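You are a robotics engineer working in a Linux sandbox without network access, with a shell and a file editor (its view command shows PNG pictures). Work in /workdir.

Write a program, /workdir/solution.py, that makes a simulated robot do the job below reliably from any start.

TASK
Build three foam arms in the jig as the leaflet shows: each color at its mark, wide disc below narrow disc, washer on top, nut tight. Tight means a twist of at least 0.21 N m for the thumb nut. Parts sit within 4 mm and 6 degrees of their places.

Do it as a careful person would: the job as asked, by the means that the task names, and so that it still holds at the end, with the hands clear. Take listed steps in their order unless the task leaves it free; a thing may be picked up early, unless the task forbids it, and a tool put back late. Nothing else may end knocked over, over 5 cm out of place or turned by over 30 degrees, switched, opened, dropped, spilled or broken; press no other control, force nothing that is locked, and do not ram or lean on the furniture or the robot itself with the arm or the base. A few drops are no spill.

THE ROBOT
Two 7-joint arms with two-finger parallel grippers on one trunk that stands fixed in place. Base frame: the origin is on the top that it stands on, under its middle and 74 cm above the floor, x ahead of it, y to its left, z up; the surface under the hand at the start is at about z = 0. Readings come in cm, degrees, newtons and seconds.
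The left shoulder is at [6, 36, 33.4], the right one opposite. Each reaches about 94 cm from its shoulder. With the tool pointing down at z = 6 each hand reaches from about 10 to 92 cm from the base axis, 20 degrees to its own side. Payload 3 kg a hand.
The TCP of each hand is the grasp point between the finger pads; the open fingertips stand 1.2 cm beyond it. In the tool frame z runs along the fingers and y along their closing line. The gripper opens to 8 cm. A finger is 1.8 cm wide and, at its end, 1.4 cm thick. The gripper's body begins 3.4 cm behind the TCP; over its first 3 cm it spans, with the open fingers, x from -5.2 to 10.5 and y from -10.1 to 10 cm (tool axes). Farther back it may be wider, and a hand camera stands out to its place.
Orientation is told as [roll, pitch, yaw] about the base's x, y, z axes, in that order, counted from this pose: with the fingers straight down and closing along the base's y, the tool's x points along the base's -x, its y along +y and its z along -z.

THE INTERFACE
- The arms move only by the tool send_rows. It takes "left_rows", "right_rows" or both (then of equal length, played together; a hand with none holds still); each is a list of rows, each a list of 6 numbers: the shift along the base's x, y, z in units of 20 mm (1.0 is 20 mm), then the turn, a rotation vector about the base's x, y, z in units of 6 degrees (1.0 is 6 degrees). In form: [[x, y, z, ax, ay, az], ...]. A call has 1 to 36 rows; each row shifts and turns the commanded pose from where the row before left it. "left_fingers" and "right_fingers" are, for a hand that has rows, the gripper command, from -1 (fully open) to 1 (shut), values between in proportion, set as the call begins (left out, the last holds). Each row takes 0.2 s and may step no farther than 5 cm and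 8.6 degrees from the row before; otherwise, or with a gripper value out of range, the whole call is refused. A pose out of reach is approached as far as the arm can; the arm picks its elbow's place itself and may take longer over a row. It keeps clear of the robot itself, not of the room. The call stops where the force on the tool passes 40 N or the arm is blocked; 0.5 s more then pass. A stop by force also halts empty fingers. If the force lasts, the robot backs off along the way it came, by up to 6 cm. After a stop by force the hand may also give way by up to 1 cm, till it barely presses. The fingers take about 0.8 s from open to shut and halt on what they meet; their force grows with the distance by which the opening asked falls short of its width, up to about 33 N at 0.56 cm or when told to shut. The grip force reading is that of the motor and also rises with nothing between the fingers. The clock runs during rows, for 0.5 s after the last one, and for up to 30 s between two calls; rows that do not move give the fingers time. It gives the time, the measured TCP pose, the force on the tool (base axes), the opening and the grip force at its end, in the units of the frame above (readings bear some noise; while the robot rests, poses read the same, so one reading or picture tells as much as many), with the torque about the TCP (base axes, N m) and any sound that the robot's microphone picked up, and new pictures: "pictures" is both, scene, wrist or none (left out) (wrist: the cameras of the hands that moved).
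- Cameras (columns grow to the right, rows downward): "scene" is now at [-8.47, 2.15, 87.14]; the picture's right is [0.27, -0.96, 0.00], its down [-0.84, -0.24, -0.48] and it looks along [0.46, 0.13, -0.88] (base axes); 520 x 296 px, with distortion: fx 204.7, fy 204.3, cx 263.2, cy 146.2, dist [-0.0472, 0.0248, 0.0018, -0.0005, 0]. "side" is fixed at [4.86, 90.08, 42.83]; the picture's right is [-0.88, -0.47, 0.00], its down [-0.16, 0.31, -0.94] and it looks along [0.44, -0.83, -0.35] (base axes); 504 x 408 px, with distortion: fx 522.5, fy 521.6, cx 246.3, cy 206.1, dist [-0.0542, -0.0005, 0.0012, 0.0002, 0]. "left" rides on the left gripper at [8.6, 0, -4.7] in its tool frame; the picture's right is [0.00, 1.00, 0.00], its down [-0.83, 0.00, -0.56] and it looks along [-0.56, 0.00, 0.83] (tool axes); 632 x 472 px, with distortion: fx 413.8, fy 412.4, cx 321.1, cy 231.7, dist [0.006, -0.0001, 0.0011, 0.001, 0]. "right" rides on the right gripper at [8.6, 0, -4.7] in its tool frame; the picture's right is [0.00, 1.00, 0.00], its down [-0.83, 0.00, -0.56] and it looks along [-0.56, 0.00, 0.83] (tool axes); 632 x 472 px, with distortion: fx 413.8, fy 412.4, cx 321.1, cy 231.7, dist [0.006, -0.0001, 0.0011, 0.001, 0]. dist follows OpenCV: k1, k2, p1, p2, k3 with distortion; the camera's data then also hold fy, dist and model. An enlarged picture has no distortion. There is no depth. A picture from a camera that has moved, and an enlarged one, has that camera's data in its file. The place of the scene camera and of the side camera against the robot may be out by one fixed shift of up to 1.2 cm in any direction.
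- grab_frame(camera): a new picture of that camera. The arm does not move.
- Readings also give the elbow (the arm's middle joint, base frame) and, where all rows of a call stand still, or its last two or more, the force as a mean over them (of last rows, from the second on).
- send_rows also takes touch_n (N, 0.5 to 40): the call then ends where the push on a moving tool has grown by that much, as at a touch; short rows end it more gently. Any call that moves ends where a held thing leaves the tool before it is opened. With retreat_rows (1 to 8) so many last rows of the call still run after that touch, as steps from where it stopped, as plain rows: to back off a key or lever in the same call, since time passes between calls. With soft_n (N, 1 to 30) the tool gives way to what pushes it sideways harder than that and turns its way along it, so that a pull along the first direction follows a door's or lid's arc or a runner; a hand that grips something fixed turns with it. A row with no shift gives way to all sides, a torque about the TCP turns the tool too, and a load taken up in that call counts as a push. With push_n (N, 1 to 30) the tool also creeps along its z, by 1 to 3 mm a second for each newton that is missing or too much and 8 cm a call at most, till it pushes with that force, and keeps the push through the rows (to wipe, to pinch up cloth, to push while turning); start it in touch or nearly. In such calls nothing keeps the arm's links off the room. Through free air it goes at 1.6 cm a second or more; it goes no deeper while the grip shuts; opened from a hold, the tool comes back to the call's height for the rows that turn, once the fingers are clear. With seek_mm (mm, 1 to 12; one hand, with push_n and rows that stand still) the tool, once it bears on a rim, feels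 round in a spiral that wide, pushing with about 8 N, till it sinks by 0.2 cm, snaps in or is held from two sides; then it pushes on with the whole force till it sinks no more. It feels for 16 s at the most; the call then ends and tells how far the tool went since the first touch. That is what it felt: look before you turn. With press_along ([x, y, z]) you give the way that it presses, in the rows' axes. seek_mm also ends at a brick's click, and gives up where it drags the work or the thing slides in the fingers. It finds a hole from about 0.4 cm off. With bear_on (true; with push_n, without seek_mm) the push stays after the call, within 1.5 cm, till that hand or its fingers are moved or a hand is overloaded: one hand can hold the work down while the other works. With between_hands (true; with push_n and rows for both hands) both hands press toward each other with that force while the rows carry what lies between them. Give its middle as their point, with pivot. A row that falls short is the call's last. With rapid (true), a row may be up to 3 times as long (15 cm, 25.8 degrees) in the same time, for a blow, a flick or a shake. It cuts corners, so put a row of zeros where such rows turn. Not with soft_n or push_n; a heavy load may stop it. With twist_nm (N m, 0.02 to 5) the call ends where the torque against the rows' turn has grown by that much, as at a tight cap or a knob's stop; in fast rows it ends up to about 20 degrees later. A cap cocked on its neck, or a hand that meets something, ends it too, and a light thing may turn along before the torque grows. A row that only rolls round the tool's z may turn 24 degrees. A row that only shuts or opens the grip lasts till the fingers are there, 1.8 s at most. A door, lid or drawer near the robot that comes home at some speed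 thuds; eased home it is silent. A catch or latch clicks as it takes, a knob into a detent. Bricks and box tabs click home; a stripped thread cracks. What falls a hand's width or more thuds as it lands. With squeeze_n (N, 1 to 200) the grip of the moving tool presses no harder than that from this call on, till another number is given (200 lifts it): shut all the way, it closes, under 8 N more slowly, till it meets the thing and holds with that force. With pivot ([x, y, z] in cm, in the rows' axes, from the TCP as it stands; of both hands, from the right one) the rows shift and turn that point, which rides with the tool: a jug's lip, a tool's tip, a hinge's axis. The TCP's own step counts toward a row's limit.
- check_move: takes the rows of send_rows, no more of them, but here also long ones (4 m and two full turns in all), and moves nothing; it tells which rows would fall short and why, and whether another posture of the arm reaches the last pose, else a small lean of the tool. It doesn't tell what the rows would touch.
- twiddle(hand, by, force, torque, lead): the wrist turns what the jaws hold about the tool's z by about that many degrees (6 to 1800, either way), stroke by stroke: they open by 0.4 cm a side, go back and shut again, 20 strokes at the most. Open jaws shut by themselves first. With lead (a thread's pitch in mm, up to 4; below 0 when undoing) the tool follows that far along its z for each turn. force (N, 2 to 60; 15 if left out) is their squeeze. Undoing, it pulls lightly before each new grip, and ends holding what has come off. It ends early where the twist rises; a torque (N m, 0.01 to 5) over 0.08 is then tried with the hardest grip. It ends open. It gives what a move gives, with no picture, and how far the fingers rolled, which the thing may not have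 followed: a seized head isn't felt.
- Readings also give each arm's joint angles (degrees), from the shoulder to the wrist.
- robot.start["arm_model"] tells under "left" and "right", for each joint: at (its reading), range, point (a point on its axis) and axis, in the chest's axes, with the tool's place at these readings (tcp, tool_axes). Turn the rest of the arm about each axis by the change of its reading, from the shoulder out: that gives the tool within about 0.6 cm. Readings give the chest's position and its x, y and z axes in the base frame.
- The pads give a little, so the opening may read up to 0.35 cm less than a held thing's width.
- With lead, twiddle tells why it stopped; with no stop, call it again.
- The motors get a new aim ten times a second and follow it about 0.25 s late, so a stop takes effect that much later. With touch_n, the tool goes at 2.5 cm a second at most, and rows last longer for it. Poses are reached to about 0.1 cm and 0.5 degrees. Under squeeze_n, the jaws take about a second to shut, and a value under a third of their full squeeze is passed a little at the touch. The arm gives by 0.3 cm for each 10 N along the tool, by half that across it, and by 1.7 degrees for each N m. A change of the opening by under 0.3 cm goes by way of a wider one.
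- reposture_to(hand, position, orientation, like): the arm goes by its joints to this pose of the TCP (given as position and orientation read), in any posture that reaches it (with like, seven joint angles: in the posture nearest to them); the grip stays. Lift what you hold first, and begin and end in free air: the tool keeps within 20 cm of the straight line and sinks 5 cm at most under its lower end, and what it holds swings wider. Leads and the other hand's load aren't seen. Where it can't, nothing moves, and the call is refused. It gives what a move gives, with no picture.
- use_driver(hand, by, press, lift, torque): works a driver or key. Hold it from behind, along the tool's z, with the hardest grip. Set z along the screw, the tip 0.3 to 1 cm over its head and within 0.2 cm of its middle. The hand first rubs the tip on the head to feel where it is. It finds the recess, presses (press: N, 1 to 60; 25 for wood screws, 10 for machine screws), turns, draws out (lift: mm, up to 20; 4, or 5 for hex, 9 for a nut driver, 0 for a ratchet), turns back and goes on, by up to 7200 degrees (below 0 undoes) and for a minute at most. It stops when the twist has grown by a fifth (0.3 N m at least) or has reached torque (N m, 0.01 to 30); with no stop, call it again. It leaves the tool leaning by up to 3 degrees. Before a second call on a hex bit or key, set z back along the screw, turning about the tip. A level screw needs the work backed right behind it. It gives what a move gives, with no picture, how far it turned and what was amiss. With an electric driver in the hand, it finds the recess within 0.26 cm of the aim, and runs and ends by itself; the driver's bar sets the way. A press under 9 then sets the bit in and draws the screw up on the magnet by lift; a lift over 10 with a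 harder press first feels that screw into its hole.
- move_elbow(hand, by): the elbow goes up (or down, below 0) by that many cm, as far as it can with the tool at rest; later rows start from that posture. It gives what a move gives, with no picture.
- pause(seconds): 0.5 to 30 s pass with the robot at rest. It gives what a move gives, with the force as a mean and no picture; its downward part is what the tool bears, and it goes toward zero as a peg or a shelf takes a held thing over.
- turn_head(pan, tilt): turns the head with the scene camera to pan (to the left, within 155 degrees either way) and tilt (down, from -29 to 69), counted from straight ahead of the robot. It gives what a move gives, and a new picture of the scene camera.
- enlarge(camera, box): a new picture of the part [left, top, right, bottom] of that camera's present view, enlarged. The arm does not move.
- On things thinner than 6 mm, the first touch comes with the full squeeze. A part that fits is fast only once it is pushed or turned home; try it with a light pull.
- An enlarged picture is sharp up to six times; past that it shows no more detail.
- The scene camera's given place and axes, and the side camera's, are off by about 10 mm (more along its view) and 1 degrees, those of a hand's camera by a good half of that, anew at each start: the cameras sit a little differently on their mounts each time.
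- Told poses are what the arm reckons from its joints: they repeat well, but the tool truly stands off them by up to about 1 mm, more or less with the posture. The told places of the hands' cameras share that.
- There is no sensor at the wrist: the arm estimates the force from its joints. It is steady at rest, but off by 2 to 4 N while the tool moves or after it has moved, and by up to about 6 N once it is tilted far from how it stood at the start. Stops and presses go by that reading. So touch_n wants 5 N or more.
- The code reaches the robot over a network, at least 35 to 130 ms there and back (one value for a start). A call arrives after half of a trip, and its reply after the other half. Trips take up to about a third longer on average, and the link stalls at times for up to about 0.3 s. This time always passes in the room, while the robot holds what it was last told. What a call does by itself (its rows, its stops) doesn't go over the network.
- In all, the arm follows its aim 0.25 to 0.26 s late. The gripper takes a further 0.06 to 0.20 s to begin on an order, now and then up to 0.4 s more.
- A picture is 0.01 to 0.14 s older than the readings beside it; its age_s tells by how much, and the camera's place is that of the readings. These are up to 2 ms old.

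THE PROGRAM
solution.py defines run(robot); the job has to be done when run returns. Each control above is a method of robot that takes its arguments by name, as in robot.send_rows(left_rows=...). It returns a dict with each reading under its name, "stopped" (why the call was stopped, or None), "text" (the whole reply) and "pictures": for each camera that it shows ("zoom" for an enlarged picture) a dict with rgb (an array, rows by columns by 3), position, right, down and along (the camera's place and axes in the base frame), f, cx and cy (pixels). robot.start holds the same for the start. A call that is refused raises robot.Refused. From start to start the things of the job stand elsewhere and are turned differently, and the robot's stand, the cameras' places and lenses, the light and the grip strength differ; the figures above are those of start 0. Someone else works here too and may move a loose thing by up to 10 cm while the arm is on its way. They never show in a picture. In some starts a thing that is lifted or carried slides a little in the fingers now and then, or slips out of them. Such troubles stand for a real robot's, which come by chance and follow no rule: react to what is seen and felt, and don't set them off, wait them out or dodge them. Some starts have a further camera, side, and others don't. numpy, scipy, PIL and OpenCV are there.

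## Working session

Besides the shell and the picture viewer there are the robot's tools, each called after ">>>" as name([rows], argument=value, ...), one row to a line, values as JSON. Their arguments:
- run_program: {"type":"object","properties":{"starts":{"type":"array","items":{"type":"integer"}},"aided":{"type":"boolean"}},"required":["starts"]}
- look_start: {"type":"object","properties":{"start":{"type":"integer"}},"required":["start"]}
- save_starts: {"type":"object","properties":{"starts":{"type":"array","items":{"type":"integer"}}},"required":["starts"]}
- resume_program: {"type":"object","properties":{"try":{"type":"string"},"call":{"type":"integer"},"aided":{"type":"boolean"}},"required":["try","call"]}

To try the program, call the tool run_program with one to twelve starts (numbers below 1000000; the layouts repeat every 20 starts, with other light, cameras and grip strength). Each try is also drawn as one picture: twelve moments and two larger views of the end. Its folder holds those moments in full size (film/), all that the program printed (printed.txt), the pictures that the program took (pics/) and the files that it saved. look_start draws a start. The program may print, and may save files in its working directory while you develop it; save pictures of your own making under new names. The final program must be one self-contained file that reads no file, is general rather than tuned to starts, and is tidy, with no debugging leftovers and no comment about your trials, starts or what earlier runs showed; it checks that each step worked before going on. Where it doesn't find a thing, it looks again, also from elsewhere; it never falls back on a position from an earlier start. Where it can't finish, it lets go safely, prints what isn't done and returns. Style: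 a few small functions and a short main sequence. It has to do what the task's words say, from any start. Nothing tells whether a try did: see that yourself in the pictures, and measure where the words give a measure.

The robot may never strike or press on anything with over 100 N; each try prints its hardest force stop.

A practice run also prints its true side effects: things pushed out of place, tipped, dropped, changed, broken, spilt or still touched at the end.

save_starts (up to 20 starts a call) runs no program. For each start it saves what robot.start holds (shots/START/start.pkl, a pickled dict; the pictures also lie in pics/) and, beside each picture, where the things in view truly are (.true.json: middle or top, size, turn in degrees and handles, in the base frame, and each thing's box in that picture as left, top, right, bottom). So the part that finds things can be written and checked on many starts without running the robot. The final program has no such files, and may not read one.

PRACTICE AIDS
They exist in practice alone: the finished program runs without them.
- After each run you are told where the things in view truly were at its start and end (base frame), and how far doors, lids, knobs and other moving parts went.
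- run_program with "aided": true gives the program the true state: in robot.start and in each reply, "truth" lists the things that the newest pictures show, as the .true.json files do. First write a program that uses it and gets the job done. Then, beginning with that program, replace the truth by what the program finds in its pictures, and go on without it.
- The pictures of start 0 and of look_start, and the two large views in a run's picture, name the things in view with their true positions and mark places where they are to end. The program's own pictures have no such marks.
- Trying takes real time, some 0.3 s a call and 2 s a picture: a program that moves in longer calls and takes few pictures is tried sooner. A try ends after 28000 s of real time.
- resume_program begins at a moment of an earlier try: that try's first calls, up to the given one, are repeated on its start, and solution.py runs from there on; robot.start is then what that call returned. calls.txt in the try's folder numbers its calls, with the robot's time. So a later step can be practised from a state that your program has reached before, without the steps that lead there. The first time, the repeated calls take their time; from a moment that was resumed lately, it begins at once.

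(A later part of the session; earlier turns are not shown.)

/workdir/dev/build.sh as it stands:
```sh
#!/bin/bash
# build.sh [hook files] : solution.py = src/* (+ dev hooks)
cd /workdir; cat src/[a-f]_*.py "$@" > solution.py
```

```bash
cd /workdir && cat dev/hook.py dev/mockall.sh dev/lg.sh; cat dev/pk.py; ls runs
```

```text
# ================= dev hook
import pickle as _pk, time as _tm, traceback as _tb
np.set_printoptions(precision=2, suppress=True, linewidth=220)
_log = open('log.txt', 'w', buffering=1)
_G = {'n': 0, 'truth': [], 'cell': None, 'calls': 0, 'pic': 0}
def L(*a): print('%6.1f' % (_G['cell'].now['clock'] if _G['cell'] else 0), *a, file=_log)
def _kind(n): return 'spindle' if 'spindle' in n else n.replace('foam ', '').replace('thick ', '').replace('thumb ', '')
def _err(p):
    T = [t for t in _G['truth'] if _kind(t['name']) == p.kind]
    if not T: return ''
    t = min(T, key=lambda t: np.linalg.norm(p.centre - t['centre']))
    return 'ERR %s truetilt %s' % (p.centre - t['centre'], t['tilt'])
def P(p): return 'None' if p is None else '%s %s tilt %.1f sh %.2f %s' % (p.kind, p.centre, p.tilt, p.share, _err(p))
class _R:
    def __init__(s, r): s.r = r; s.start = r.start; s.Refused = r.Refused
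    def __getattr__(s, name):
        def f(**k):
            _G['calls'] += 1
            try: o = getattr(s.r, name)(**k)
            except s.r.Refused as e: L('REFUSED', name, {a: np.round(b, 1) if isinstance(b, list) else b for a, b in k.items() if 'rows' not in a}); raise
            if o.get('truth'): _G['truth'] = o['truth']
            if name not in ('grab_frame', 'enlarge'):
                c = _G['cell']; h = c.arm.name
                extra = [l for l in o['text'].split('\n') if not l.startswith(('left_', 'right_', 'clock', 'chest', 'head pan')) and 'joints allow' not in l]
                opt = {a: (round(b, 2) if isinstance(b, float) else b) for a, b in k.items() if a.split('_')[-1] not in ('rows', 'position', 'orientation', 'like', 'hand', 'along')}
                print('%6.1f    #%d' % (o['clock'], _G['calls']), name[:6], h[0], len(k.get(h + '_rows', [])), opt, o[h + '_position'], 'q', np.round(o[h + '_joint angles']).astype(int), 'F', o[h + '_contact_force'], 'Mz', o[h + '_moment'][2], 'w', o[h + '_grip_width'], *extra, file=_log)
                if 'like' in k and abs(np.array(k['like']) - o[h + '_joint angles'])[[1, 3, 5]].max() > 5: L('!! posture differs', np.round(k['like']))
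            return o
        return f
_view_of = Cell.view_of
def _vo(self, picture):
    v = _view_of(self, picture); _G['pic'] += 1; v.n = _G['pic']; _G['view'] = v
    _pk.dump(dict(pic={**picture, 'rgb': cv2.imencode('.png', picture['rgb'])[1]}, mount=self.arm.mount, cast=self.arm.cast, pose=self.pose(), width=self.reading('grip_width'), hand=self.arm.name, held=self.held and vars(self.held), jig=vars(self.arm.jig or self.jig), truth=_G['truth'], call=_G['calls']), open('v%03d.pkl' % v.n, 'wb'))
    return v
Cell.view_of = _vo
_fits = []
def _wrap(name, show):
    f = globals()[name]
    def g(*a, **k):
        t = _tm.process_time()
        try: o = f(*a, **k)
        except Setback: L(name, 'raised; last view', _G['pic']); raise
        L(name, show(o, *a), 'cpu %.1f' % (_tm.process_time() - t)); return o
    globals()[name] = g
def _rec(tag, view, *parts):
    _fits.append((tag, view.n, [p and vars(p) for p in parts])); _pk.dump(_fits, open('fits.pkl', 'wb')); return 'v%d' % view.n
_wrap('identify', lambda o, v, jig, kind, point, *a: '%s %s %s -> %s' % (_rec('identify', v, o), kind, point, P(o)))
_wrap('refit', lambda o, v, p: '%s %s moved %s' % (_rec('refit', v, o, p), P(o), o.centre - p.centre))
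_wrap('sight_stack', lambda o, c, v, col, step: '%s %s off %s' % (_rec('stack', v, o), P(o), o.centre - c.seated(col, step).centre))
_across = Cell.look_across
def _la(self, point, radius):
    reply = self.robot.enlarge(camera='left', box=self.outlook.area(point, radius)); picture = reply['pictures']['zoom']
    v = View(picture, self.outlook.mount, self.outlook.cast); _G['pic'] += 1; v.n = _G['pic']; _G['view'] = v
    _pk.dump(dict(pic={**picture, 'rgb': cv2.imencode('.png', picture['rgb'])[1]}, mount=self.outlook.mount, cast=self.outlook.cast, pose=self.pose(), width=8, hand='watch', held=vars(self.held or Part('nut', UP, np.eye(3))), jig=vars(self.arm.jig or self.jig), truth=_G['truth'], call=_G['calls']), open('v%03d.pkl' % v.n, 'wb'))
    return v
Cell.look_across = _la
_wrap('calibrate_outlook', lambda o, c: 'v%d %s' % (_G['pic'], c.outlook.mount - c.arms[1].mount))
_wrap('watch_spindle', lambda o, c: '%s %s intool %s %s %s' % (_rec('watch', _G['view'], c.held.out_of(*c.pose())), P(c.held.out_of(*c.pose())), c.held.centre, c.held.axis, c.held.axes[1, :2]))
_wrap('measure_held', lambda o, c: '%s %s intool %s %s' % (_rec('held', _G['view'], c.held.out_of(*c.pose())), P(c.held.out_of(*c.pose())), c.held.centre, c.held.axis))
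_wrap('calibrate', lambda o, c, arm: '%s %s %.2f mount %s cast %s %s' % (arm.name, arm.jig.origin, arm.jig.yaw, arm.mount, arm.cast, c.marks))
_wrap('survey', lambda o, c: '%s %s' % (c.leaflet, sorted(p.kind for p in c.loose)))
_put_on = put_on
def put_on(cell, colour, step):
    L('=====', colour, step, 'call', _G['calls'])
    state = {k: v for k, v in vars(cell).items() if k not in ('robot', 'now', 'tried')}
    try: _pk.dump(_plain(state), open('state%04d.pkl' % _G['calls'], 'wb'))
    except Exception as e: L('no state', e)
    return _put_on(cell, colour, step)
def _plain(x):
    if isinstance(x, (Part, Frame, Arm, View)): return (type(x).__name__, _plain(vars(x)))
    if isinstance(x, dict): return {k: _plain(v) for k, v in x.items()}
    if isinstance(x, list): return [_plain(v) for v in x]
    return x
_init = Cell.__init__
def _ci(self, robot): _init(self, robot); _G['cell'] = self
Cell.__init__ = _ci
_print = print
def print(*a, **k):
    if 'file' not in k: _print('!!!', *a, file=_log)
    _print(*a, **k)
_run = run
def run(robot):
    try: _run(_R(robot))
    except Exception: print(_tb.format_exc())
    L('END cpu %.0f calls %d' % (_tm.process_time(), _G['calls']))
export OMP_NUM_THREADS=1 OPENBLAS_NUM_THREADS=1; cd /workdir
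python3 -u dev/mock.py $1 > /tmp/m1.txt 2>&1 &
python3 -u dev/mock.py $2 > /tmp/m2.txt 2>&1; wait
grep -v "released nut" /tmp/m1.txt /tmp/m2.txt -h | cut -c1-130 | tr "\n" " " | sed "s/== /\n/g; s/  */ /g" | cut -c1-260 | head -${3:-70}
#!/bin/bash
# lg.sh run t0 t1 [grep-v pattern]: compact log between two clock times
awk -v a=$2 -v b=$3 '{t=($1=="!!!")?$3:$1} t+0>=a && t+0<=b' /workdir/runs/$1/log.txt | sed -e "s/np.float64//g; s/'squeeze_n': 200, //; s/'//g; s/send_r/r/; s/ cpu [0-9.]*//; s/  */ /g; s/left_fingers/f/; s/right_fingers/f/; s/the commanded pose.*//; s/measure_held/held/; s/truetilt/tt/; s/ {}//" | grep -vE "${4:-zzzz}" | if [ -z "$Q" ]; then sed -E 's/ q \[[^]]*\]//'; else cat; fi | cut -c1-${W:-175}
import re,sys,glob
for run in sorted(glob.glob('runs/%s_start*'%sys.argv[1])):
    out=[];cur=None;z=None
    for l in open(run+'/log.txt'):
        if '=====' in l:
            w=l.split(); cur=[w[2][0]+w[3][:2],[]]; out.append(cur)
        m=re.search(r'#\d+ send_r (\w) (\d+) (\{.*?\}) \[(.*?)\] q.*F \[(.*?)\]',l)
        if m and cur:
            p=[float(a) for a in m[4].split(',')]
            if "'push_n': 5" in m[3]: cur[1].append('%d'%round((z-p[2])*100)); cur[0]=cur[0][:3]+m[1]
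            z=p[2]
    print(run[9:],' '.join('%s:%s'%(a,','.join(b[:5])+('..%d'%len(b) if len(b)>5 else '')) for a,b in out if b)[:420])
002_start1
003_start0
004_start0
005_start0
006_start0
007_start0
008_start0
009_start0
010_start0
010_start20
011_start0
012_start0
013_start0
014_start0
014_start10
014_start12
014_start13
014_start16
014_start17
014_start19
014_start2
014_start3
014_start5
014_start6
014_start8
015_start0
015_start10
015_start17
015_start8
016_start0
016_start10
016_start17
016_start2
016_start4
016_start8
017_start0
017_start10
017_start12
017_start16
017_start17
017_start2
017_start3
017_start4
017_start7
017_start8
018_start12
018_start15
018_start9
019_start21
019_start22
019_start23
019_start24
019_start25
019_start26
019_start29
019_start30
019_start32
019_start36
019_start37
019_start39
```

```bash
cd /workdir && bash dev/build.sh && time bash dev/mockall.sh "0 2 4 10" "12 17 19 5"
```

```text
start 0 [36. 10. 0.] 15 time 728 calls 495 cpu 28 max 3.6 
start 2 [31. 0. 0.] 15 laid down spindle [32. 25. 3.7] tilt 90 At 164 s: the spindle lay badly in the fingers. laid down nut [ 35. -23. 2.] tilt 0 At 607 s: the nut lay badly in the fingers. laid down nut [ 39. -23. 2.1] tilt 0 At 755 s: the nut lay badly in t
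start 4 [31. 0. 0.] 15 laid down spindle [32. 25. 3.7] tilt 90 At 164 s: the spindle lay badly in the fingers. laid down nut [ 39. -23. 2.] tilt 0 At 715 s: the nut lay badly in the fingers. time 827 calls 579 cpu 44 max 8.3 
start 10 [31. 0. 0.] 15 laid down spindle [32. 25. 3.7] tilt 90 At 162 s: the spindle lay badly in the fingers. time 788 calls 558 cpu 33 max 6.6 
start 12 [36. -5. 0.] 15 time 695 calls 491 cpu 34 max 6.2 
start 17 [36. 15. 0.] 15 time 749 calls 504 cpu 39 max 5.1 
start 19 [36. 5. 0.] 15 time 720 calls 499 cpu 22 max 3.8 
start 5 [36. 5. 0.] 15 time 719 calls 500 cpu 22 max 4.2 
real	3m6.729s
user	5m19.929s
sys	0m0.271s
```

```bash
cd /workdir && cp -r src /tmp/src_020 && bash dev/build.sh dev/hook.py && python3 -c "import ast;ast.parse(open('solution.py').read())"
```

```text
(no output)
```

>>> run_program(starts=[40,42,44,45,47,48,50,52,53,54,57,59], aided=false)

```text
start 40: the program ran to its end; ended at 603 s after 535 calls; force stops 0; side effects: none; picture: runs/020_start40/film.png
truly, at the start (base frame, cm): arm spindle middle [24.0, 35.0, 3.6], turned 89.0 degrees; wide green foam disc middle [27.2, -22.8, 2.5], turned 94.0 degrees; narrow green foam disc middle [44.0, -12.2, 2.5], turned 88.0 degrees; thick washer middle [55.0, 42.7, 0.4], turned -134.0 degrees; arm spindle middle [30.5, 35.0, 3.6], turned 89.0 degrees; wide blue foam disc middle [35.0, -9.5, 2.5], turned -90.0 degrees; narrow blue foam disc middle [49.1, -26.7, 1.9], turned -4.0 degrees; thick washer middle [46.9, 30.7, 1.6], turned 31.0 degrees; arm spindle middle [37.0, 35.0, 3.6], turned 89.0 degrees; wide pink foam disc middle [34.0, -23.4, 2.5], turned 92.0 degrees; narrow pink foam disc middle [28.7, -8.6, 2.5], turned -164.0 degrees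; thick washer middle [49.0, 25.7, 1.6], turned 178.0 degrees; thumb nut middle [26.2, 22.2, 1.9], turned -73.0 degrees; thumb nut middle [27.3, 4.2, 1.9], turned -32.0 degrees; thumb nut middle [22.4, -0.3, 1.9], turned -176.0 degrees; foam arm leaflet middle [63.0, 10.0, 13.3], turned -90.0 degrees
truly, at the end (base frame, cm): arm spindle middle [36.0, 1.0, 10.0], turned 88.0 degrees; wide green foam disc middle [36.0, 19.0, 12.2], turned -162.0 degrees; narrow green foam disc middle [36.1, 19.0, 14.7], turned 118.0 degrees; thick washer middle [36.0, 10.0, 16.3], turned 166.0 degrees; arm spindle middle [36.0, 10.0, 10.0], turned 90.0 degrees; wide blue foam disc middle [36.1, 10.0, 12.2], turned -75.0 degrees; narrow blue foam disc middle [36.0, 10.0, 14.7], turned 89.0 degrees; thick washer middle [36.1, 19.0, 16.3], turned -14.0 degrees; arm spindle middle [36.0, 19.0, 10.0], turned 90.0 degrees; wide pink foam disc middle [36.0, 1.0, 12.2], turned 137.0 degrees; narrow pink foam disc middle [36.0, 1.0, 14.7], turned -149.0 degrees; thick washer middle [42.8, 9.0, 1.6], turned 118.0 degrees; thumb nut middle [26.2, 22.2, 1.9], turned -73.0 degrees; thumb nut middle [27.3, 4.2, 1.9], turned -32.0 degrees; thumb nut middle [22.4, -0.3, 1.9], turned -176.0 degrees
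At 402 s: the washer slipped out of the fingers.
At 415 s: there is no room to grasp a washer.
At 440 s: the washer is no longer where it was.
At 455 s: there is no room to grasp a washer.
At 480 s: the washer is no longer where it was.
At 495 s: there is no room to grasp a washer.
At 519 s: the washer is no longer where it was.
At 545 s: the washer is no longer where it was.
At 572 s: the washer is no longer where it was.
At 598 s: the washer is no longer where it was.
Not done: pink washer, green nut, blue nut, pink nut

start 42: the program ran to its end; ended at 986 s after 707 calls; force stops 0; side effects: none; picture: runs/020_start42/film.png
truly, at the start (base frame, cm): arm spindle middle [19.0, 25.0, 3.6], turned 89.0 degrees; wide green foam disc middle [23.0, -38.4, 1.3], turned 67.0 degrees; narrow green foam disc middle [43.4, -16.2, 2.5], turned 151.0 degrees; thick washer middle [41.9, 33.4, 1.6], turned -75.0 degrees; arm spindle middle [25.5, 25.0, 3.6], turned 89.0 degrees; wide blue foam disc middle [32.7, -21.8, 2.5], turned -172.0 degrees; narrow blue foam disc middle [42.5, -26.8, 2.5], turned -132.0 degrees; thick washer middle [38.0, 26.6, 1.6], turned 14.0 degrees; arm spindle middle [32.0, 25.0, 3.6], turned 89.0 degrees; wide pink foam disc middle [28.2, -30.9, 2.5], turned -4.0 degrees; narrow pink foam disc middle [23.0, -19.9, 2.5], turned -14.0 degrees; thick washer middle [42.1, 10.0, 1.6], turned 4.0 degrees; thumb nut middle [19.0, 7.5, 1.9], turned -90.0 degrees; thumb nut middle [16.8, 2.0, 1.9], turned 54.0 degrees; thumb nut middle [19.8, -12.3, 1.9], turned 21.0 degrees; foam arm leaflet middle [58.2, 2.3, 13.3], turned -91.0 degrees
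truly, at the end (base frame, cm): arm spindle middle [31.0, -9.0, 10.0], turned 90.0 degrees; wide green foam disc middle [31.0, 9.1, 12.1], turned 126.0 degrees; narrow green foam disc middle [31.0, 9.1, 14.6], turned 179.0 degrees; thick washer middle [31.0, 9.1, 16.3], turned -91.0 degrees; arm spindle middle [31.0, 0.0, 10.0], turned 90.0 degrees; wide blue foam disc middle [31.0, 0.0, 12.1], turned 156.0 degrees; narrow blue foam disc middle [31.0, 0.0, 14.6], turned -89.0 degrees; thick washer middle [31.0, -9.0, 16.3], turned -75.0 degrees; arm spindle middle [31.0, 9.0, 10.0], turned 90.0 degrees; wide pink foam disc middle [30.9, -9.0, 12.1], turned 41.0 degrees; narrow pink foam disc middle [31.0, -9.0, 14.6], turned 15.0 degrees; thick washer middle [31.0, 0.0, 16.3], turned -59.0 degrees; thumb nut middle [31.0, 9.0, 17.4], turned -81.0 degrees; thumb nut middle [31.0, -9.0, 17.4], turned 149.0 degrees; thumb nut middle [31.0, 0.0, 17.4], turned 40.0 degrees
At 180 s: the spindle lay badly in the fingers.
At 665 s: the nut lay badly in the fingers.
At 843 s: the nut lay badly in the fingers.
At 848 s: there is no room to grasp a nut.

start 44: the program ran to its end; ended at 893 s after 603 calls; force stops 0; side effects: none; picture: runs/020_start44/film.png
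truly, at the start (base frame, cm): arm spindle middle [19.0, 25.0, 3.6], turned 89.0 degrees; wide green foam disc middle [23.3, -38.0, 1.3], turned -113.0 degrees; narrow green foam disc middle [39.4, -11.3, 2.5], turned -45.0 degrees; thick washer middle [44.8, 31.4, 1.6], turned 155.0 degrees; arm spindle middle [25.5, 25.0, 3.6], turned 89.0 degrees; wide blue foam disc middle [31.5, -17.8, 2.5], turned -99.0 degrees; narrow blue foam disc middle [43.2, -27.2, 2.5], turned -63.0 degrees; thick washer middle [43.3, 22.7, 1.6], turned 150.0 degrees; arm spindle middle [32.0, 25.0, 3.6], turned 89.0 degrees; wide pink foam disc middle [34.9, -29.0, 2.5], turned -110.0 degrees; narrow pink foam disc middle [23.0, -19.7, 2.5], turned 146.0 degrees; thick washer middle [44.6, 15.2, 1.6], turned -69.0 degrees; thumb nut middle [19.0, 7.5, 1.9], turned -90.0 degrees; thumb nut middle [19.0, 0.0, 1.9], turned -90.0 degrees; thumb nut middle [17.9, -5.1, 1.9], turned -100.0 degrees; foam arm leaflet middle [58.0, 0.0, 13.3], turned -90.0 degrees
truly, at the end (base frame, cm): arm spindle middle [31.0, 0.0, 10.0], turned 89.0 degrees; wide green foam disc middle [31.0, 9.0, 12.1], turned -56.0 degrees; narrow green foam disc middle [31.0, 8.9, 14.6], turned -33.0 degrees; thick washer middle [31.0, -8.9, 16.3], turned 155.0 degrees; arm spindle middle [31.0, 9.0, 10.0], turned 89.0 degrees; wide blue foam disc middle [31.0, 0.0, 12.1], turned -117.0 degrees; narrow blue foam disc middle [31.0, 0.0, 14.6], turned -51.0 degrees; thick washer middle [31.0, 9.0, 16.3], turned 87.0 degrees; arm spindle middle [31.0, -9.0, 10.0], turned 88.0 degrees; wide pink foam disc middle [31.0, -9.0, 12.1], turned -114.0 degrees; narrow pink foam disc middle [31.0, -8.9, 14.6], turned 144.0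 degrees; thick washer middle [31.0, 0.0, 16.3], turned -117.0 degrees; thumb nut middle [31.0, 0.0, 17.4], turned -41.0 degrees; thumb nut middle [31.0, -9.0, 17.4], turned -88.0 degrees; thumb nut middle [31.0, 9.0, 17.4], turned 67.0 degrees
At 359 s: the washer is no longer where it was.
At 745 s: the nut lay badly in the fingers.

start 45: the program ran to its end; ended at 795 s after 713 calls; force stops 0; side effects: none; picture: runs/020_start45/film.png
truly, at the start (base frame, cm): arm spindle middle [24.0, 30.0, 3.6], turned 89.0 degrees; wide green foam disc middle [30.1, -23.9, 2.5], turned 177.0 degrees; narrow green foam disc middle [49.4, -17.6, 2.5], turned -97.0 degrees; thick washer middle [51.5, 35.9, 1.6], turned -66.0 degrees; arm spindle middle [30.5, 30.0, 3.6], turned 89.0 degrees; wide blue foam disc middle [37.0, -14.3, 2.5], turned -176.0 degrees; narrow blue foam disc middle [49.3, -31.9, 1.9], turned -82.0 degrees; thick washer middle [43.4, 32.2, 1.6], turned 2.0 degrees; arm spindle middle [37.0, 30.0, 3.6], turned 89.0 degrees; wide pink foam disc middle [35.8, -32.7, 1.3], turned -35.0 degrees; narrow pink foam disc middle [29.6, -16.2, 2.5], turned -169.0 degrees; thick washer middle [48.4, 23.5, 1.6], turned -29.0 degrees; thumb nut middle [26.8, 12.1, 1.9], turned 120.0 degrees; thumb nut middle [22.1, 5.5, 1.9], turned -90.0 degrees; thumb nut middle [26.5, 1.1, 1.9], turned 108.0 degrees; foam arm leaflet middle [63.4, 4.8, 13.3], turned -89.0 degrees
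truly, at the end (base frame, cm): arm spindle middle [36.0, 5.0, 10.0], turned 91.0 degrees; wide green foam disc middle [42.8, -23.9, 2.5], turned -136.0 degrees; narrow green foam disc middle [49.4, -17.6, 2.5], turned -97.0 degrees; thick washer middle [51.5, 35.9, 1.6], turned -66.0 degrees; arm spindle middle [36.0, -4.0, 10.0], turned 90.0 degrees; wide blue foam disc middle [37.0, -14.3, 2.5], turned -176.0 degrees; narrow blue foam disc middle [49.3, -31.9, 1.9], turned -82.0 degrees; thick washer middle [43.4, 32.2, 1.6], turned 2.0 degrees; arm spindle middle [36.0, 14.0, 10.0], turned 90.0 degrees; wide pink foam disc middle [35.8, -32.7, 1.3], turned -35.0 degrees; narrow pink foam disc middle [29.6, -16.2, 2.5], turned -169.0 degrees; thick washer middle [48.4, 23.5, 1.6], turned -29.0 degrees; thumb nut middle [26.8, 12.1, 1.9], turned 120.0 degrees; thumb nut middle [22.1, 5.5, 1.9], turned -90.0 degrees; thumb nut middle [26.5, 1.1, 1.9], turned 108.0 degrees
At 156 s: the spindle lay badly in the fingers.
At 333 s: the wide green disc did not go onto the spindle.
At 382 s: the wide green disc did not go onto the spindle.
At 430 s: the wide green disc did not go onto the spindle.
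At 478 s: the wide green disc did not go onto the spindle.
At 528 s: the wide green disc did not go onto the spindle.
At 577 s: the wide green disc did not go onto the spindle.
At 626 s: the wide green disc did not go onto the spindle.
At 674 s: the wide green disc did not go onto the spindle.
At 723 s: the wide green disc did not go onto the spindle.
At 772 s: the wide green disc did not go onto the spindle.
Not done: green wide disc, blue wide disc, pink wide disc, green narrow disc, blue narrow disc, pink narrow disc, green washer, blue washer, pink washer, green nut, blue nut, pink nut

start 47: the program ran to its end; ended at 900 s after 597 calls; force stops 0; side effects: none; picture: runs/020_start47/film.png
truly, at the start (base frame, cm): arm spindle middle [24.0, 30.0, 3.6], turned 89.0 degrees; wide green foam disc middle [21.3, -21.9, 2.5], turned 47.0 degrees; narrow green foam disc middle [44.0, -15.8, 2.5], turned 87.0 degrees; thick washer middle [44.3, 38.8, 1.6], turned 83.0 degrees; arm spindle middle [30.5, 30.0, 3.6], turned 89.0 degrees; wide blue foam disc middle [35.0, -14.5, 2.5], turned -90.0 degrees; narrow blue foam disc middle [43.7, -28.9, 2.5], turned 33.0 degrees; thick washer middle [49.1, 29.0, 1.6], turned 3.0 degrees; arm spindle middle [37.0, 30.0, 3.6], turned 89.0 degrees; wide pink foam disc middle [33.7, -27.2, 2.5], turned -76.0 degrees; narrow pink foam disc middle [21.7, -8.1, 2.5], turned 20.0 degrees; thick washer middle [42.9, 24.2, 1.6], turned -172.0 degrees; thumb nut middle [27.8, 8.7, 1.9], turned -176.0 degrees; thumb nut middle [23.0, 7.1, 1.9], turned 14.0 degrees; thumb nut middle [25.2, 0.9, 1.9], turned -92.0 degrees; foam arm leaflet middle [63.6, 3.9, 13.3], turned -91.0 degrees
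truly, at the end (base frame, cm): arm spindle middle [36.0, -4.0, 10.0], turned 90.0 degrees; wide green foam disc middle [36.0, 14.0, 12.1], turned 144.0 degrees; narrow green foam disc middle [36.1, 14.0, 14.6], turned 140.0 degrees; thick washer middle [36.0, 5.0, 16.3], turned 64.0 degrees; arm spindle middle [36.0, 5.0, 10.0], turned 90.0 degrees; wide blue foam disc middle [36.0, 5.0, 12.1], turned -110.0 degrees; narrow blue foam disc middle [35.9, 5.0, 14.6], turned -32.0 degrees; thick washer middle [36.0, 14.0, 16.3], turned -70.0 degrees; arm spindle middle [36.0, 14.0, 10.0], turned 88.0 degrees; wide pink foam disc middle [36.0, -4.0, 12.1], turned -78.0 degrees; narrow pink foam disc middle [35.9, -4.0, 14.6], turned 32.0 degrees; thick washer middle [36.0, -4.1, 16.3], turned 111.0 degrees; thumb nut middle [36.0, -4.0, 17.4], turned 4.0 degrees; thumb nut middle [36.0, 5.0, 17.4], turned -121.0 degrees; thumb nut middle [36.0, 14.0, 17.4], turned -33.0 degrees
At 369 s: the washer slipped out of the fingers.

start 48: the program ran to its end; ended at 826 s after 571 calls; force stops 0; side effects: none; picture: runs/020_start48/film.png
truly, at the start (base frame, cm): arm spindle middle [24.0, 30.0, 3.6], turned 89.0 degrees; wide green foam disc middle [26.8, -22.6, 2.5], turned -178.0 degrees; narrow green foam disc middle [45.0, -14.5, 2.5], turned -90.0 degrees; thick washer middle [55.1, 30.9, 0.4], turned -179.0 degrees; arm spindle middle [30.5, 30.0, 3.6], turned 89.0 degrees; wide blue foam disc middle [38.4, -17.4, 2.5], turned 86.0 degrees; narrow blue foam disc middle [51.6, -25.2, 2.5], turned 101.0 degrees; thick washer middle [49.8, 25.6, 1.6], turned -6.0 degrees; arm spindle middle [37.0, 30.0, 3.6], turned 89.0 degrees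; wide pink foam disc middle [32.3, -32.6, 1.3], turned 141.0 degrees; narrow pink foam disc middle [26.3, -10.1, 2.5], turned -134.0 degrees; thick washer middle [43.9, 22.8, 1.6], turned 102.0 degrees; thumb nut middle [26.9, 10.3, 1.9], turned -13.0 degrees; thumb nut middle [22.1, 3.9, 1.9], turned 126.0 degrees; thumb nut middle [24.0, -2.5, 1.9], turned -90.0 degrees; foam arm leaflet middle [63.0, 5.0, 13.3], turned -90.0 degrees
truly, at the end (base frame, cm): arm spindle middle [36.0, -4.0, 10.0], turned 87.0 degrees; wide green foam disc middle [36.0, 14.0, 12.1], turned -166.0 degrees; narrow green foam disc middle [36.0, 14.0, 14.6], turned -46.0 degrees; thick washer middle [36.0, 5.1, 16.3], turned 115.0 degrees; arm spindle middle [36.0, 5.0, 10.0], turned 90.0 degrees; wide blue foam disc middle [36.0, 5.1, 12.1], turned 67.0 degrees; narrow blue foam disc middle [36.0, 5.1, 14.6], turned 97.0 degrees; thick washer middle [36.0, 14.0, 16.3], turned -22.0 degrees; arm spindle middle [36.0, 14.0, 10.0], turned 91.0 degrees; wide pink foam disc middle [36.0, -3.9, 12.1], turned 119.0 degrees; narrow pink foam disc middle [36.1, -4.0, 14.6], turned -145.0 degrees; thick washer middle [36.0, -4.0, 16.3], turned 89.0 degrees; thumb nut middle [36.0, -4.0, 17.4], turned -173.0 degrees; thumb nut middle [36.0, 5.0, 17.4], turned -95.0 degrees; thumb nut middle [36.0, 14.0, 17.4], turned 174.0 degrees
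At 381 s: the washer is no longer where it was.

start 50: the program ran to its end; ended at 813 s after 560 calls; force stops 0; side effects: none; picture: runs/020_start50/film.png
truly, at the start (base frame, cm): arm spindle middle [19.0, 25.0, 3.6], turned 89.0 degrees; wide green foam disc middle [22.5, -29.9, 2.5], turned 100.0 degrees; narrow green foam disc middle [40.7, -16.0, 2.5], turned -175.0 degrees; thick washer middle [38.4, 35.4, 1.4], turned 143.0 degrees; arm spindle middle [25.5, 25.0, 3.6], turned 89.0 degrees; wide blue foam disc middle [34.1, -20.0, 2.5], turned 3.0 degrees; narrow blue foam disc middle [46.2, -32.5, 2.5], turned -88.0 degrees; thick washer middle [38.8, 19.5, 1.6], turned 31.0 degrees; arm spindle middle [32.0, 25.0, 3.6], turned 89.0 degrees; wide pink foam disc middle [33.4, -33.8, 2.5], turned -72.0 degrees; narrow pink foam disc middle [20.7, -15.4, 2.5], turned -176.0 degrees; thick washer middle [38.1, 10.4, 1.6], turned -23.0 degrees; thumb nut middle [19.0, 7.5, 1.9], turned -90.0 degrees; thumb nut middle [21.5, 2.4, 1.9], turned -27.0 degrees; thumb nut middle [21.5, -8.4, 1.9], turned 147.0 degrees; foam arm leaflet middle [58.0, 0.0, 13.3], turned -90.0 degrees
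truly, at the end (base frame, cm): arm spindle middle [31.0, 0.0, 10.0], turned 89.0 degrees; wide green foam disc middle [31.0, 8.9, 12.1], turned 97.0 degrees; narrow green foam disc middle [31.0, 8.9, 14.6], turned -148.0 degrees; thick washer middle [31.0, 0.0, 16.3], turned -21.0 degrees; arm spindle middle [31.0, 9.0, 10.0], turned 88.0 degrees; wide blue foam disc middle [31.0, 0.1, 12.1], turned 32.0 degrees; narrow blue foam disc middle [31.1, 0.0, 14.6], turned 0.0 degrees; thick washer middle [31.0, 8.9, 16.3], turned 32.0 degrees; arm spindle middle [31.0, -9.0, 10.0], turned 90.0 degrees; wide pink foam disc middle [31.0, -9.0, 12.1], turned 1.0 degrees; narrow pink foam disc middle [30.9, -9.0, 14.6], turned 152.0 degrees; thick washer middle [31.0, -9.0, 16.3], turned -25.0 degrees; thumb nut middle [31.0, -9.0, 17.4], turned 48.0 degrees; thumb nut middle [31.0, 9.0, 17.4], turned 5.0 degrees; thumb nut middle [31.0, 0.0, 17.4], turned -180.0 degrees

start 52: the program ran to its end; ended at 806 s after 569 calls; force stops 0; side effects: none; picture: runs/020_start52/film.png
truly, at the start (base frame, cm): arm spindle middle [24.0, 20.0, 3.6], turned 89.0 degrees; wide green foam disc middle [21.7, -36.7, 2.5], turned -62.0 degrees; narrow green foam disc middle [48.6, -22.2, 2.5], turned -164.0 degrees; thick washer middle [48.3, 29.5, 1.6], turned 100.0 degrees; arm spindle middle [30.5, 20.0, 3.6], turned 89.0 degrees; wide blue foam disc middle [37.3, -22.6, 2.5], turned 85.0 degrees; narrow blue foam disc middle [43.0, -33.9, 2.5], turned -172.0 degrees; thick washer middle [44.8, 19.8, 1.6], turned -136.0 degrees; arm spindle middle [37.0, 20.0, 3.6], turned 89.0 degrees; wide pink foam disc middle [33.1, -39.5, 2.5], turned 15.0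 degrees; narrow pink foam disc middle [30.3, -27.5, 2.5], turned -42.0 degrees; thick washer middle [44.3, 7.0, 1.6], turned 14.0 degrees; thumb nut middle [25.1, 4.5, 1.9], turned -93.0 degrees; thumb nut middle [27.0, -5.8, 1.9], turned -38.0 degrees; thumb nut middle [24.0, -19.1, 1.9], turned -37.0 degrees; foam arm leaflet middle [63.0, -5.0, 13.3], turned -90.0 degrees
truly, at the end (base frame, cm): arm spindle middle [36.0, -14.0, 10.0], turned 88.0 degrees; wide green foam disc middle [36.1, 4.0, 12.1], turned -81.0 degrees; narrow green foam disc middle [36.1, 4.0, 14.6], turned -171.0 degrees; thick washer middle [36.1, -5.0, 16.3], turned 13.0 degrees; arm spindle middle [36.0, -5.0, 10.0], turned 89.0 degrees; wide blue foam disc middle [36.0, -5.0, 12.1], turned 86.0 degrees; narrow blue foam disc middle [36.0, -5.0, 14.6], turned -160.0 degrees; thick washer middle [36.1, 4.1, 16.3], turned 171.0 degrees; arm spindle middle [36.0, 4.0, 10.0], turned 88.0 degrees; wide pink foam disc middle [36.0, -13.9, 12.1], turned 13.0 degrees; narrow pink foam disc middle [36.0, -13.9, 14.6], turned -47.0 degrees; thick washer middle [36.0, -13.9, 16.3], turned 10.0 degrees; thumb nut middle [36.0, -5.0, 17.4], turned 64.0 degrees; thumb nut middle [36.0, -14.0, 17.4], turned -35.0 degrees; thumb nut middle [36.0, 4.0, 17.4], turned 83.0 degrees
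At 337 s: the washer slipped out of the fingers.

start 53: the program ran to its end; ended at 811 s after 544 calls; force stops 0; side effects: none; picture: runs/020_start53/film.png
truly, at the start (base frame, cm): arm spindle middle [24.0, 30.0, 3.6], turned 89.0 degrees; wide green foam disc middle [23.6, -27.1, 2.5], turned 79.0 degrees; narrow green foam disc middle [44.6, -9.3, 2.5], turned 10.0 degrees; thick washer middle [55.9, 31.6, 0.4], turned 164.0 degrees; arm spindle middle [30.5, 30.0, 3.6], turned 89.0 degrees; wide blue foam disc middle [35.0, -14.5, 2.5], turned -90.0 degrees; narrow blue foam disc middle [50.6, -28.0, 2.5], turned -161.0 degrees; thick washer middle [49.2, 28.5, 1.6], turned -108.0 degrees; arm spindle middle [37.0, 30.0, 3.6], turned 89.0 degrees; wide pink foam disc middle [34.8, -27.9, 2.5], turned 39.0 degrees; narrow pink foam disc middle [25.1, -12.7, 2.5], turned -130.0 degrees; thick washer middle [43.6, 16.0, 1.6], turned -5.0 degrees; thumb nut middle [24.4, 10.0, 1.9], turned -14.0 degrees; thumb nut middle [26.3, -1.5, 1.9], turned 53.0 degrees; thumb nut middle [26.1, -6.6, 1.9], turned 18.0 degrees; foam arm leaflet middle [63.0, 5.0, 13.3], turned -90.0 degrees
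truly, at the end (base frame, cm): arm spindle middle [36.0, -4.0, 10.0], turned 88.0 degrees; wide green foam disc middle [36.0, 14.0, 12.1], turned 30.0 degrees; narrow green foam disc middle [36.0, 14.0, 14.6], turned 38.0 degrees; thick washer middle [36.0, 5.0, 16.3], turned 80.0 degrees; arm spindle middle [36.0, 5.0, 10.0], turned 90.0 degrees; wide blue foam disc middle [36.0, 5.0, 12.1], turned -77.0 degrees; narrow blue foam disc middle [36.0, 5.0, 14.6], turned -89.0 degrees; thick washer middle [36.0, 13.9, 16.3], turned -112.0 degrees; arm spindle middle [36.0, 14.0, 10.0], turned 88.0 degrees; wide pink foam disc middle [36.0, -3.9, 12.1], turned 49.0 degrees; narrow pink foam disc middle [36.0, -3.9, 14.6], turned -106.0 degrees; thick washer middle [36.0, -3.9, 16.3], turned -28.0 degrees; thumb nut middle [36.0, 14.0, 17.4], turned -178.0 degrees; thumb nut middle [36.0, 5.0, 17.4], turned -120.0 degrees; thumb nut middle [36.0, -4.0, 17.4], turned 69.0 degrees

start 54: the program ran to its end; ended at 824 s after 538 calls; force stops 0; side effects: none; picture: runs/020_start54/film.png
truly, at the start (base frame, cm): arm spindle middle [24.0, 30.0, 3.6], turned 89.0 degrees; wide green foam disc middle [24.4, -29.3, 2.5], turned 83.0 degrees; narrow green foam disc middle [45.2, -7.2, 2.5], turned -76.0 degrees; thick washer middle [42.7, 38.5, 1.6], turned -18.0 degrees; arm spindle middle [30.5, 30.0, 3.6], turned 89.0 degrees; wide blue foam disc middle [35.0, -14.5, 2.5], turned -90.0 degrees; narrow blue foam disc middle [42.1, -23.3, 2.5], turned 147.0 degrees; thick washer middle [50.2, 27.9, 1.6], turned -84.0 degrees; arm spindle middle [37.0, 30.0, 3.6], turned 89.0 degrees; wide pink foam disc middle [34.1, -29.1, 2.5], turned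 26.0 degrees; narrow pink foam disc middle [23.5, -11.4, 2.5], turned -156.0 degrees; thick washer middle [43.9, 21.7, 1.6], turned -107.0 degrees; thumb nut middle [24.8, 18.5, 1.9], turned -73.0 degrees; thumb nut middle [24.0, 5.0, 1.9], turned -90.0 degrees; thumb nut middle [22.2, 0.4, 1.9], turned -35.0 degrees; foam arm leaflet middle [63.0, 5.0, 13.3], turned -90.0 degrees
truly, at the end (base frame, cm): arm spindle middle [36.0, -4.0, 10.0], turned 87.0 degrees; wide green foam disc middle [35.9, 14.0, 12.1], turned -84.0 degrees; narrow green foam disc middle [35.9, 14.0, 14.6], turned -33.0 degrees; thick washer middle [36.0, -4.0, 16.3], turned -128.0 degrees; arm spindle middle [36.0, 5.0, 10.0], turned 89.0 degrees; wide blue foam disc middle [36.1, 5.0, 12.1], turned -78.0 degrees; narrow blue foam disc middle [36.1, 5.0, 14.6], turned 159.0 degrees; thick washer middle [36.0, 14.0, 16.3], turned -85.0 degrees; arm spindle middle [36.0, 14.0, 10.0], turned 90.0 degrees; wide pink foam disc middle [36.0, -4.0, 12.1], turned 97.0 degrees; narrow pink foam disc middle [36.0, -4.0, 14.6], turned -146.0 degrees; thick washer middle [36.1, 5.0, 16.3], turned -111.0 degrees; thumb nut middle [36.0, -4.0, 17.4], turned 127.0 degrees; thumb nut middle [36.0, 5.0, 17.4], turned -24.0 degrees; thumb nut middle [36.0, 14.0, 17.4], turned 118.0 degrees

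start 57: the program ran to its end; ended at 909 s after 618 calls; force stops 0; side effects: none; picture: runs/020_start57/film.png
truly, at the start (base frame, cm): arm spindle middle [24.0, 40.0, 3.6], turned 89.0 degrees; wide green foam disc middle [22.5, -21.2, 2.1], turned -165.0 degrees; narrow green foam disc middle [44.1, 1.1, 2.5], turned -156.0 degrees; thick washer middle [43.3, 44.0, 1.6], turned 20.0 degrees; arm spindle middle [30.5, 40.0, 3.6], turned 89.0 degrees; wide blue foam disc middle [35.0, -4.5, 2.5], turned -90.0 degrees; narrow blue foam disc middle [51.3, -13.3, 2.5], turned 19.0 degrees; thick washer middle [47.1, 36.7, 1.6], turned 26.0 degrees; arm spindle middle [37.0, 40.0, 3.6], turned 89.0 degrees; wide pink foam disc middle [33.6, -19.9, 2.5], turned -19.0 degrees; narrow pink foam disc middle [23.4, -7.3, 2.5], turned 110.0 degrees; thick washer middle [45.5, 31.8, 1.6], turned -90.0 degrees; thumb nut middle [22.1, 25.9, 1.9], turned 40.0 degrees; thumb nut middle [24.0, 15.0, 1.9], turned -90.0 degrees; thumb nut middle [24.0, 7.5, 1.9], turned -90.0 degrees; foam arm leaflet middle [63.0, 15.0, 13.3], turned -90.0 degrees
truly, at the end (base frame, cm): arm spindle middle [36.0, 6.0, 10.0], turned 89.0 degrees; wide green foam disc middle [36.0, 24.0, 12.1], turned 132.0 degrees; narrow green foam disc middle [36.0, 24.0, 14.6], turned -119.0 degrees; thick washer middle [35.9, 15.0, 16.3], turned -74.0 degrees; arm spindle middle [36.0, 15.0, 10.0], turned 89.0 degrees; wide blue foam disc middle [36.0, 15.0, 12.1], turned -78.0 degrees; narrow blue foam disc middle [35.9, 15.0, 14.6], turned 64.0 degrees; thick washer middle [36.0, 6.0, 16.3], turned -150.0 degrees; arm spindle middle [36.0, 24.0, 10.0], turned 88.0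 degrees; wide pink foam disc middle [36.0, 6.1, 12.1], turned 40.0 degrees; narrow pink foam disc middle [36.0, 6.0, 14.6], turned 90.0 degrees; thick washer middle [36.0, 24.0, 16.3], turned -125.0 degrees; thumb nut middle [36.0, 6.0, 17.4], turned 107.0 degrees; thumb nut middle [36.0, 24.0, 17.4], turned 79.0 degrees; thumb nut middle [36.0, 15.0, 17.4], turned 94.0 degrees
At 105 s: reposture_to was refused: it found no way there; nothing moved.
At 106 s: reposture_to was refused: it found no way there; nothing moved.
At 312 s: the narrow blue disc is no longer where it was.
At 460 s: the washer was not seen in its place.

start 59: the program ran to its end; ended at 937 s after 592 calls; force stops 0; side effects: none; picture: runs/020_start59/film.png
truly, at the start (base frame, cm): arm spindle middle [24.0, 30.0, 3.6], turned 89.0 degrees; wide green foam disc middle [29.7, -30.7, 2.3], turned 36.0 degrees; narrow green foam disc middle [47.5, -17.0, 2.5], turned 5.0 degrees; thick washer middle [47.1, 38.3, 1.6], turned 99.0 degrees; arm spindle middle [30.5, 30.0, 3.6], turned 89.0 degrees; wide blue foam disc middle [33.5, -16.2, 2.5], turned 1.0 degrees; narrow blue foam disc middle [47.5, -32.7, 1.3], turned 38.0 degrees; thick washer middle [52.4, 29.7, 1.4], turned -90.0 degrees; arm spindle middle [37.0, 30.0, 3.6], turned 89.0 degrees; wide pink foam disc middle [38.9, -24.4, 2.5], turned 0.0 degrees; narrow pink foam disc middle [25.5, -9.6, 2.5], turned -107.0 degrees; thick washer middle [43.1, 14.9, 1.6], turned -27.0 degrees; thumb nut middle [25.8, 10.1, 1.9], turned -112.0 degrees; thumb nut middle [27.0, 4.4, 1.9], turned -148.0 degrees; thumb nut middle [21.7, -3.4, 1.9], turned -83.0 degrees; foam arm leaflet middle [63.0, 5.0, 13.3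], turned -90.0 degrees
truly, at the end (base frame, cm): arm spindle middle [36.0, -4.0, 10.0], turned 88.0 degrees; wide green foam disc middle [36.0, 13.9, 12.1], turned 1.0 degrees; narrow green foam disc middle [36.0, 14.0, 14.6], turned -24.0 degrees; thick washer middle [36.0, 14.0, 16.3], turned 21.0 degrees; arm spindle middle [36.0, 5.0, 10.0], turned 87.0 degrees; wide blue foam disc middle [36.0, 5.0, 12.1], turned 51.0 degrees; narrow blue foam disc middle [36.0, 5.0, 14.6], turned 122.0 degrees; thick washer middle [36.0, -4.1, 16.3], turned 118.0 degrees; arm spindle middle [36.0, 14.0, 10.0], turned 90.0 degrees; wide pink foam disc middle [36.0, -4.0, 12.1], turned 42.0 degrees; narrow pink foam disc middle [36.0, -4.0, 14.6], turned -109.0 degrees; thick washer middle [36.1, 5.0, 16.3], turned -32.0 degrees; thumb nut middle [36.0, 14.0, 17.4], turned 117.0 degrees; thumb nut middle [36.0, 5.0, 17.4], turned 67.0 degrees; thumb nut middle [36.0, -4.0, 17.4], turned 115.0 degrees
```

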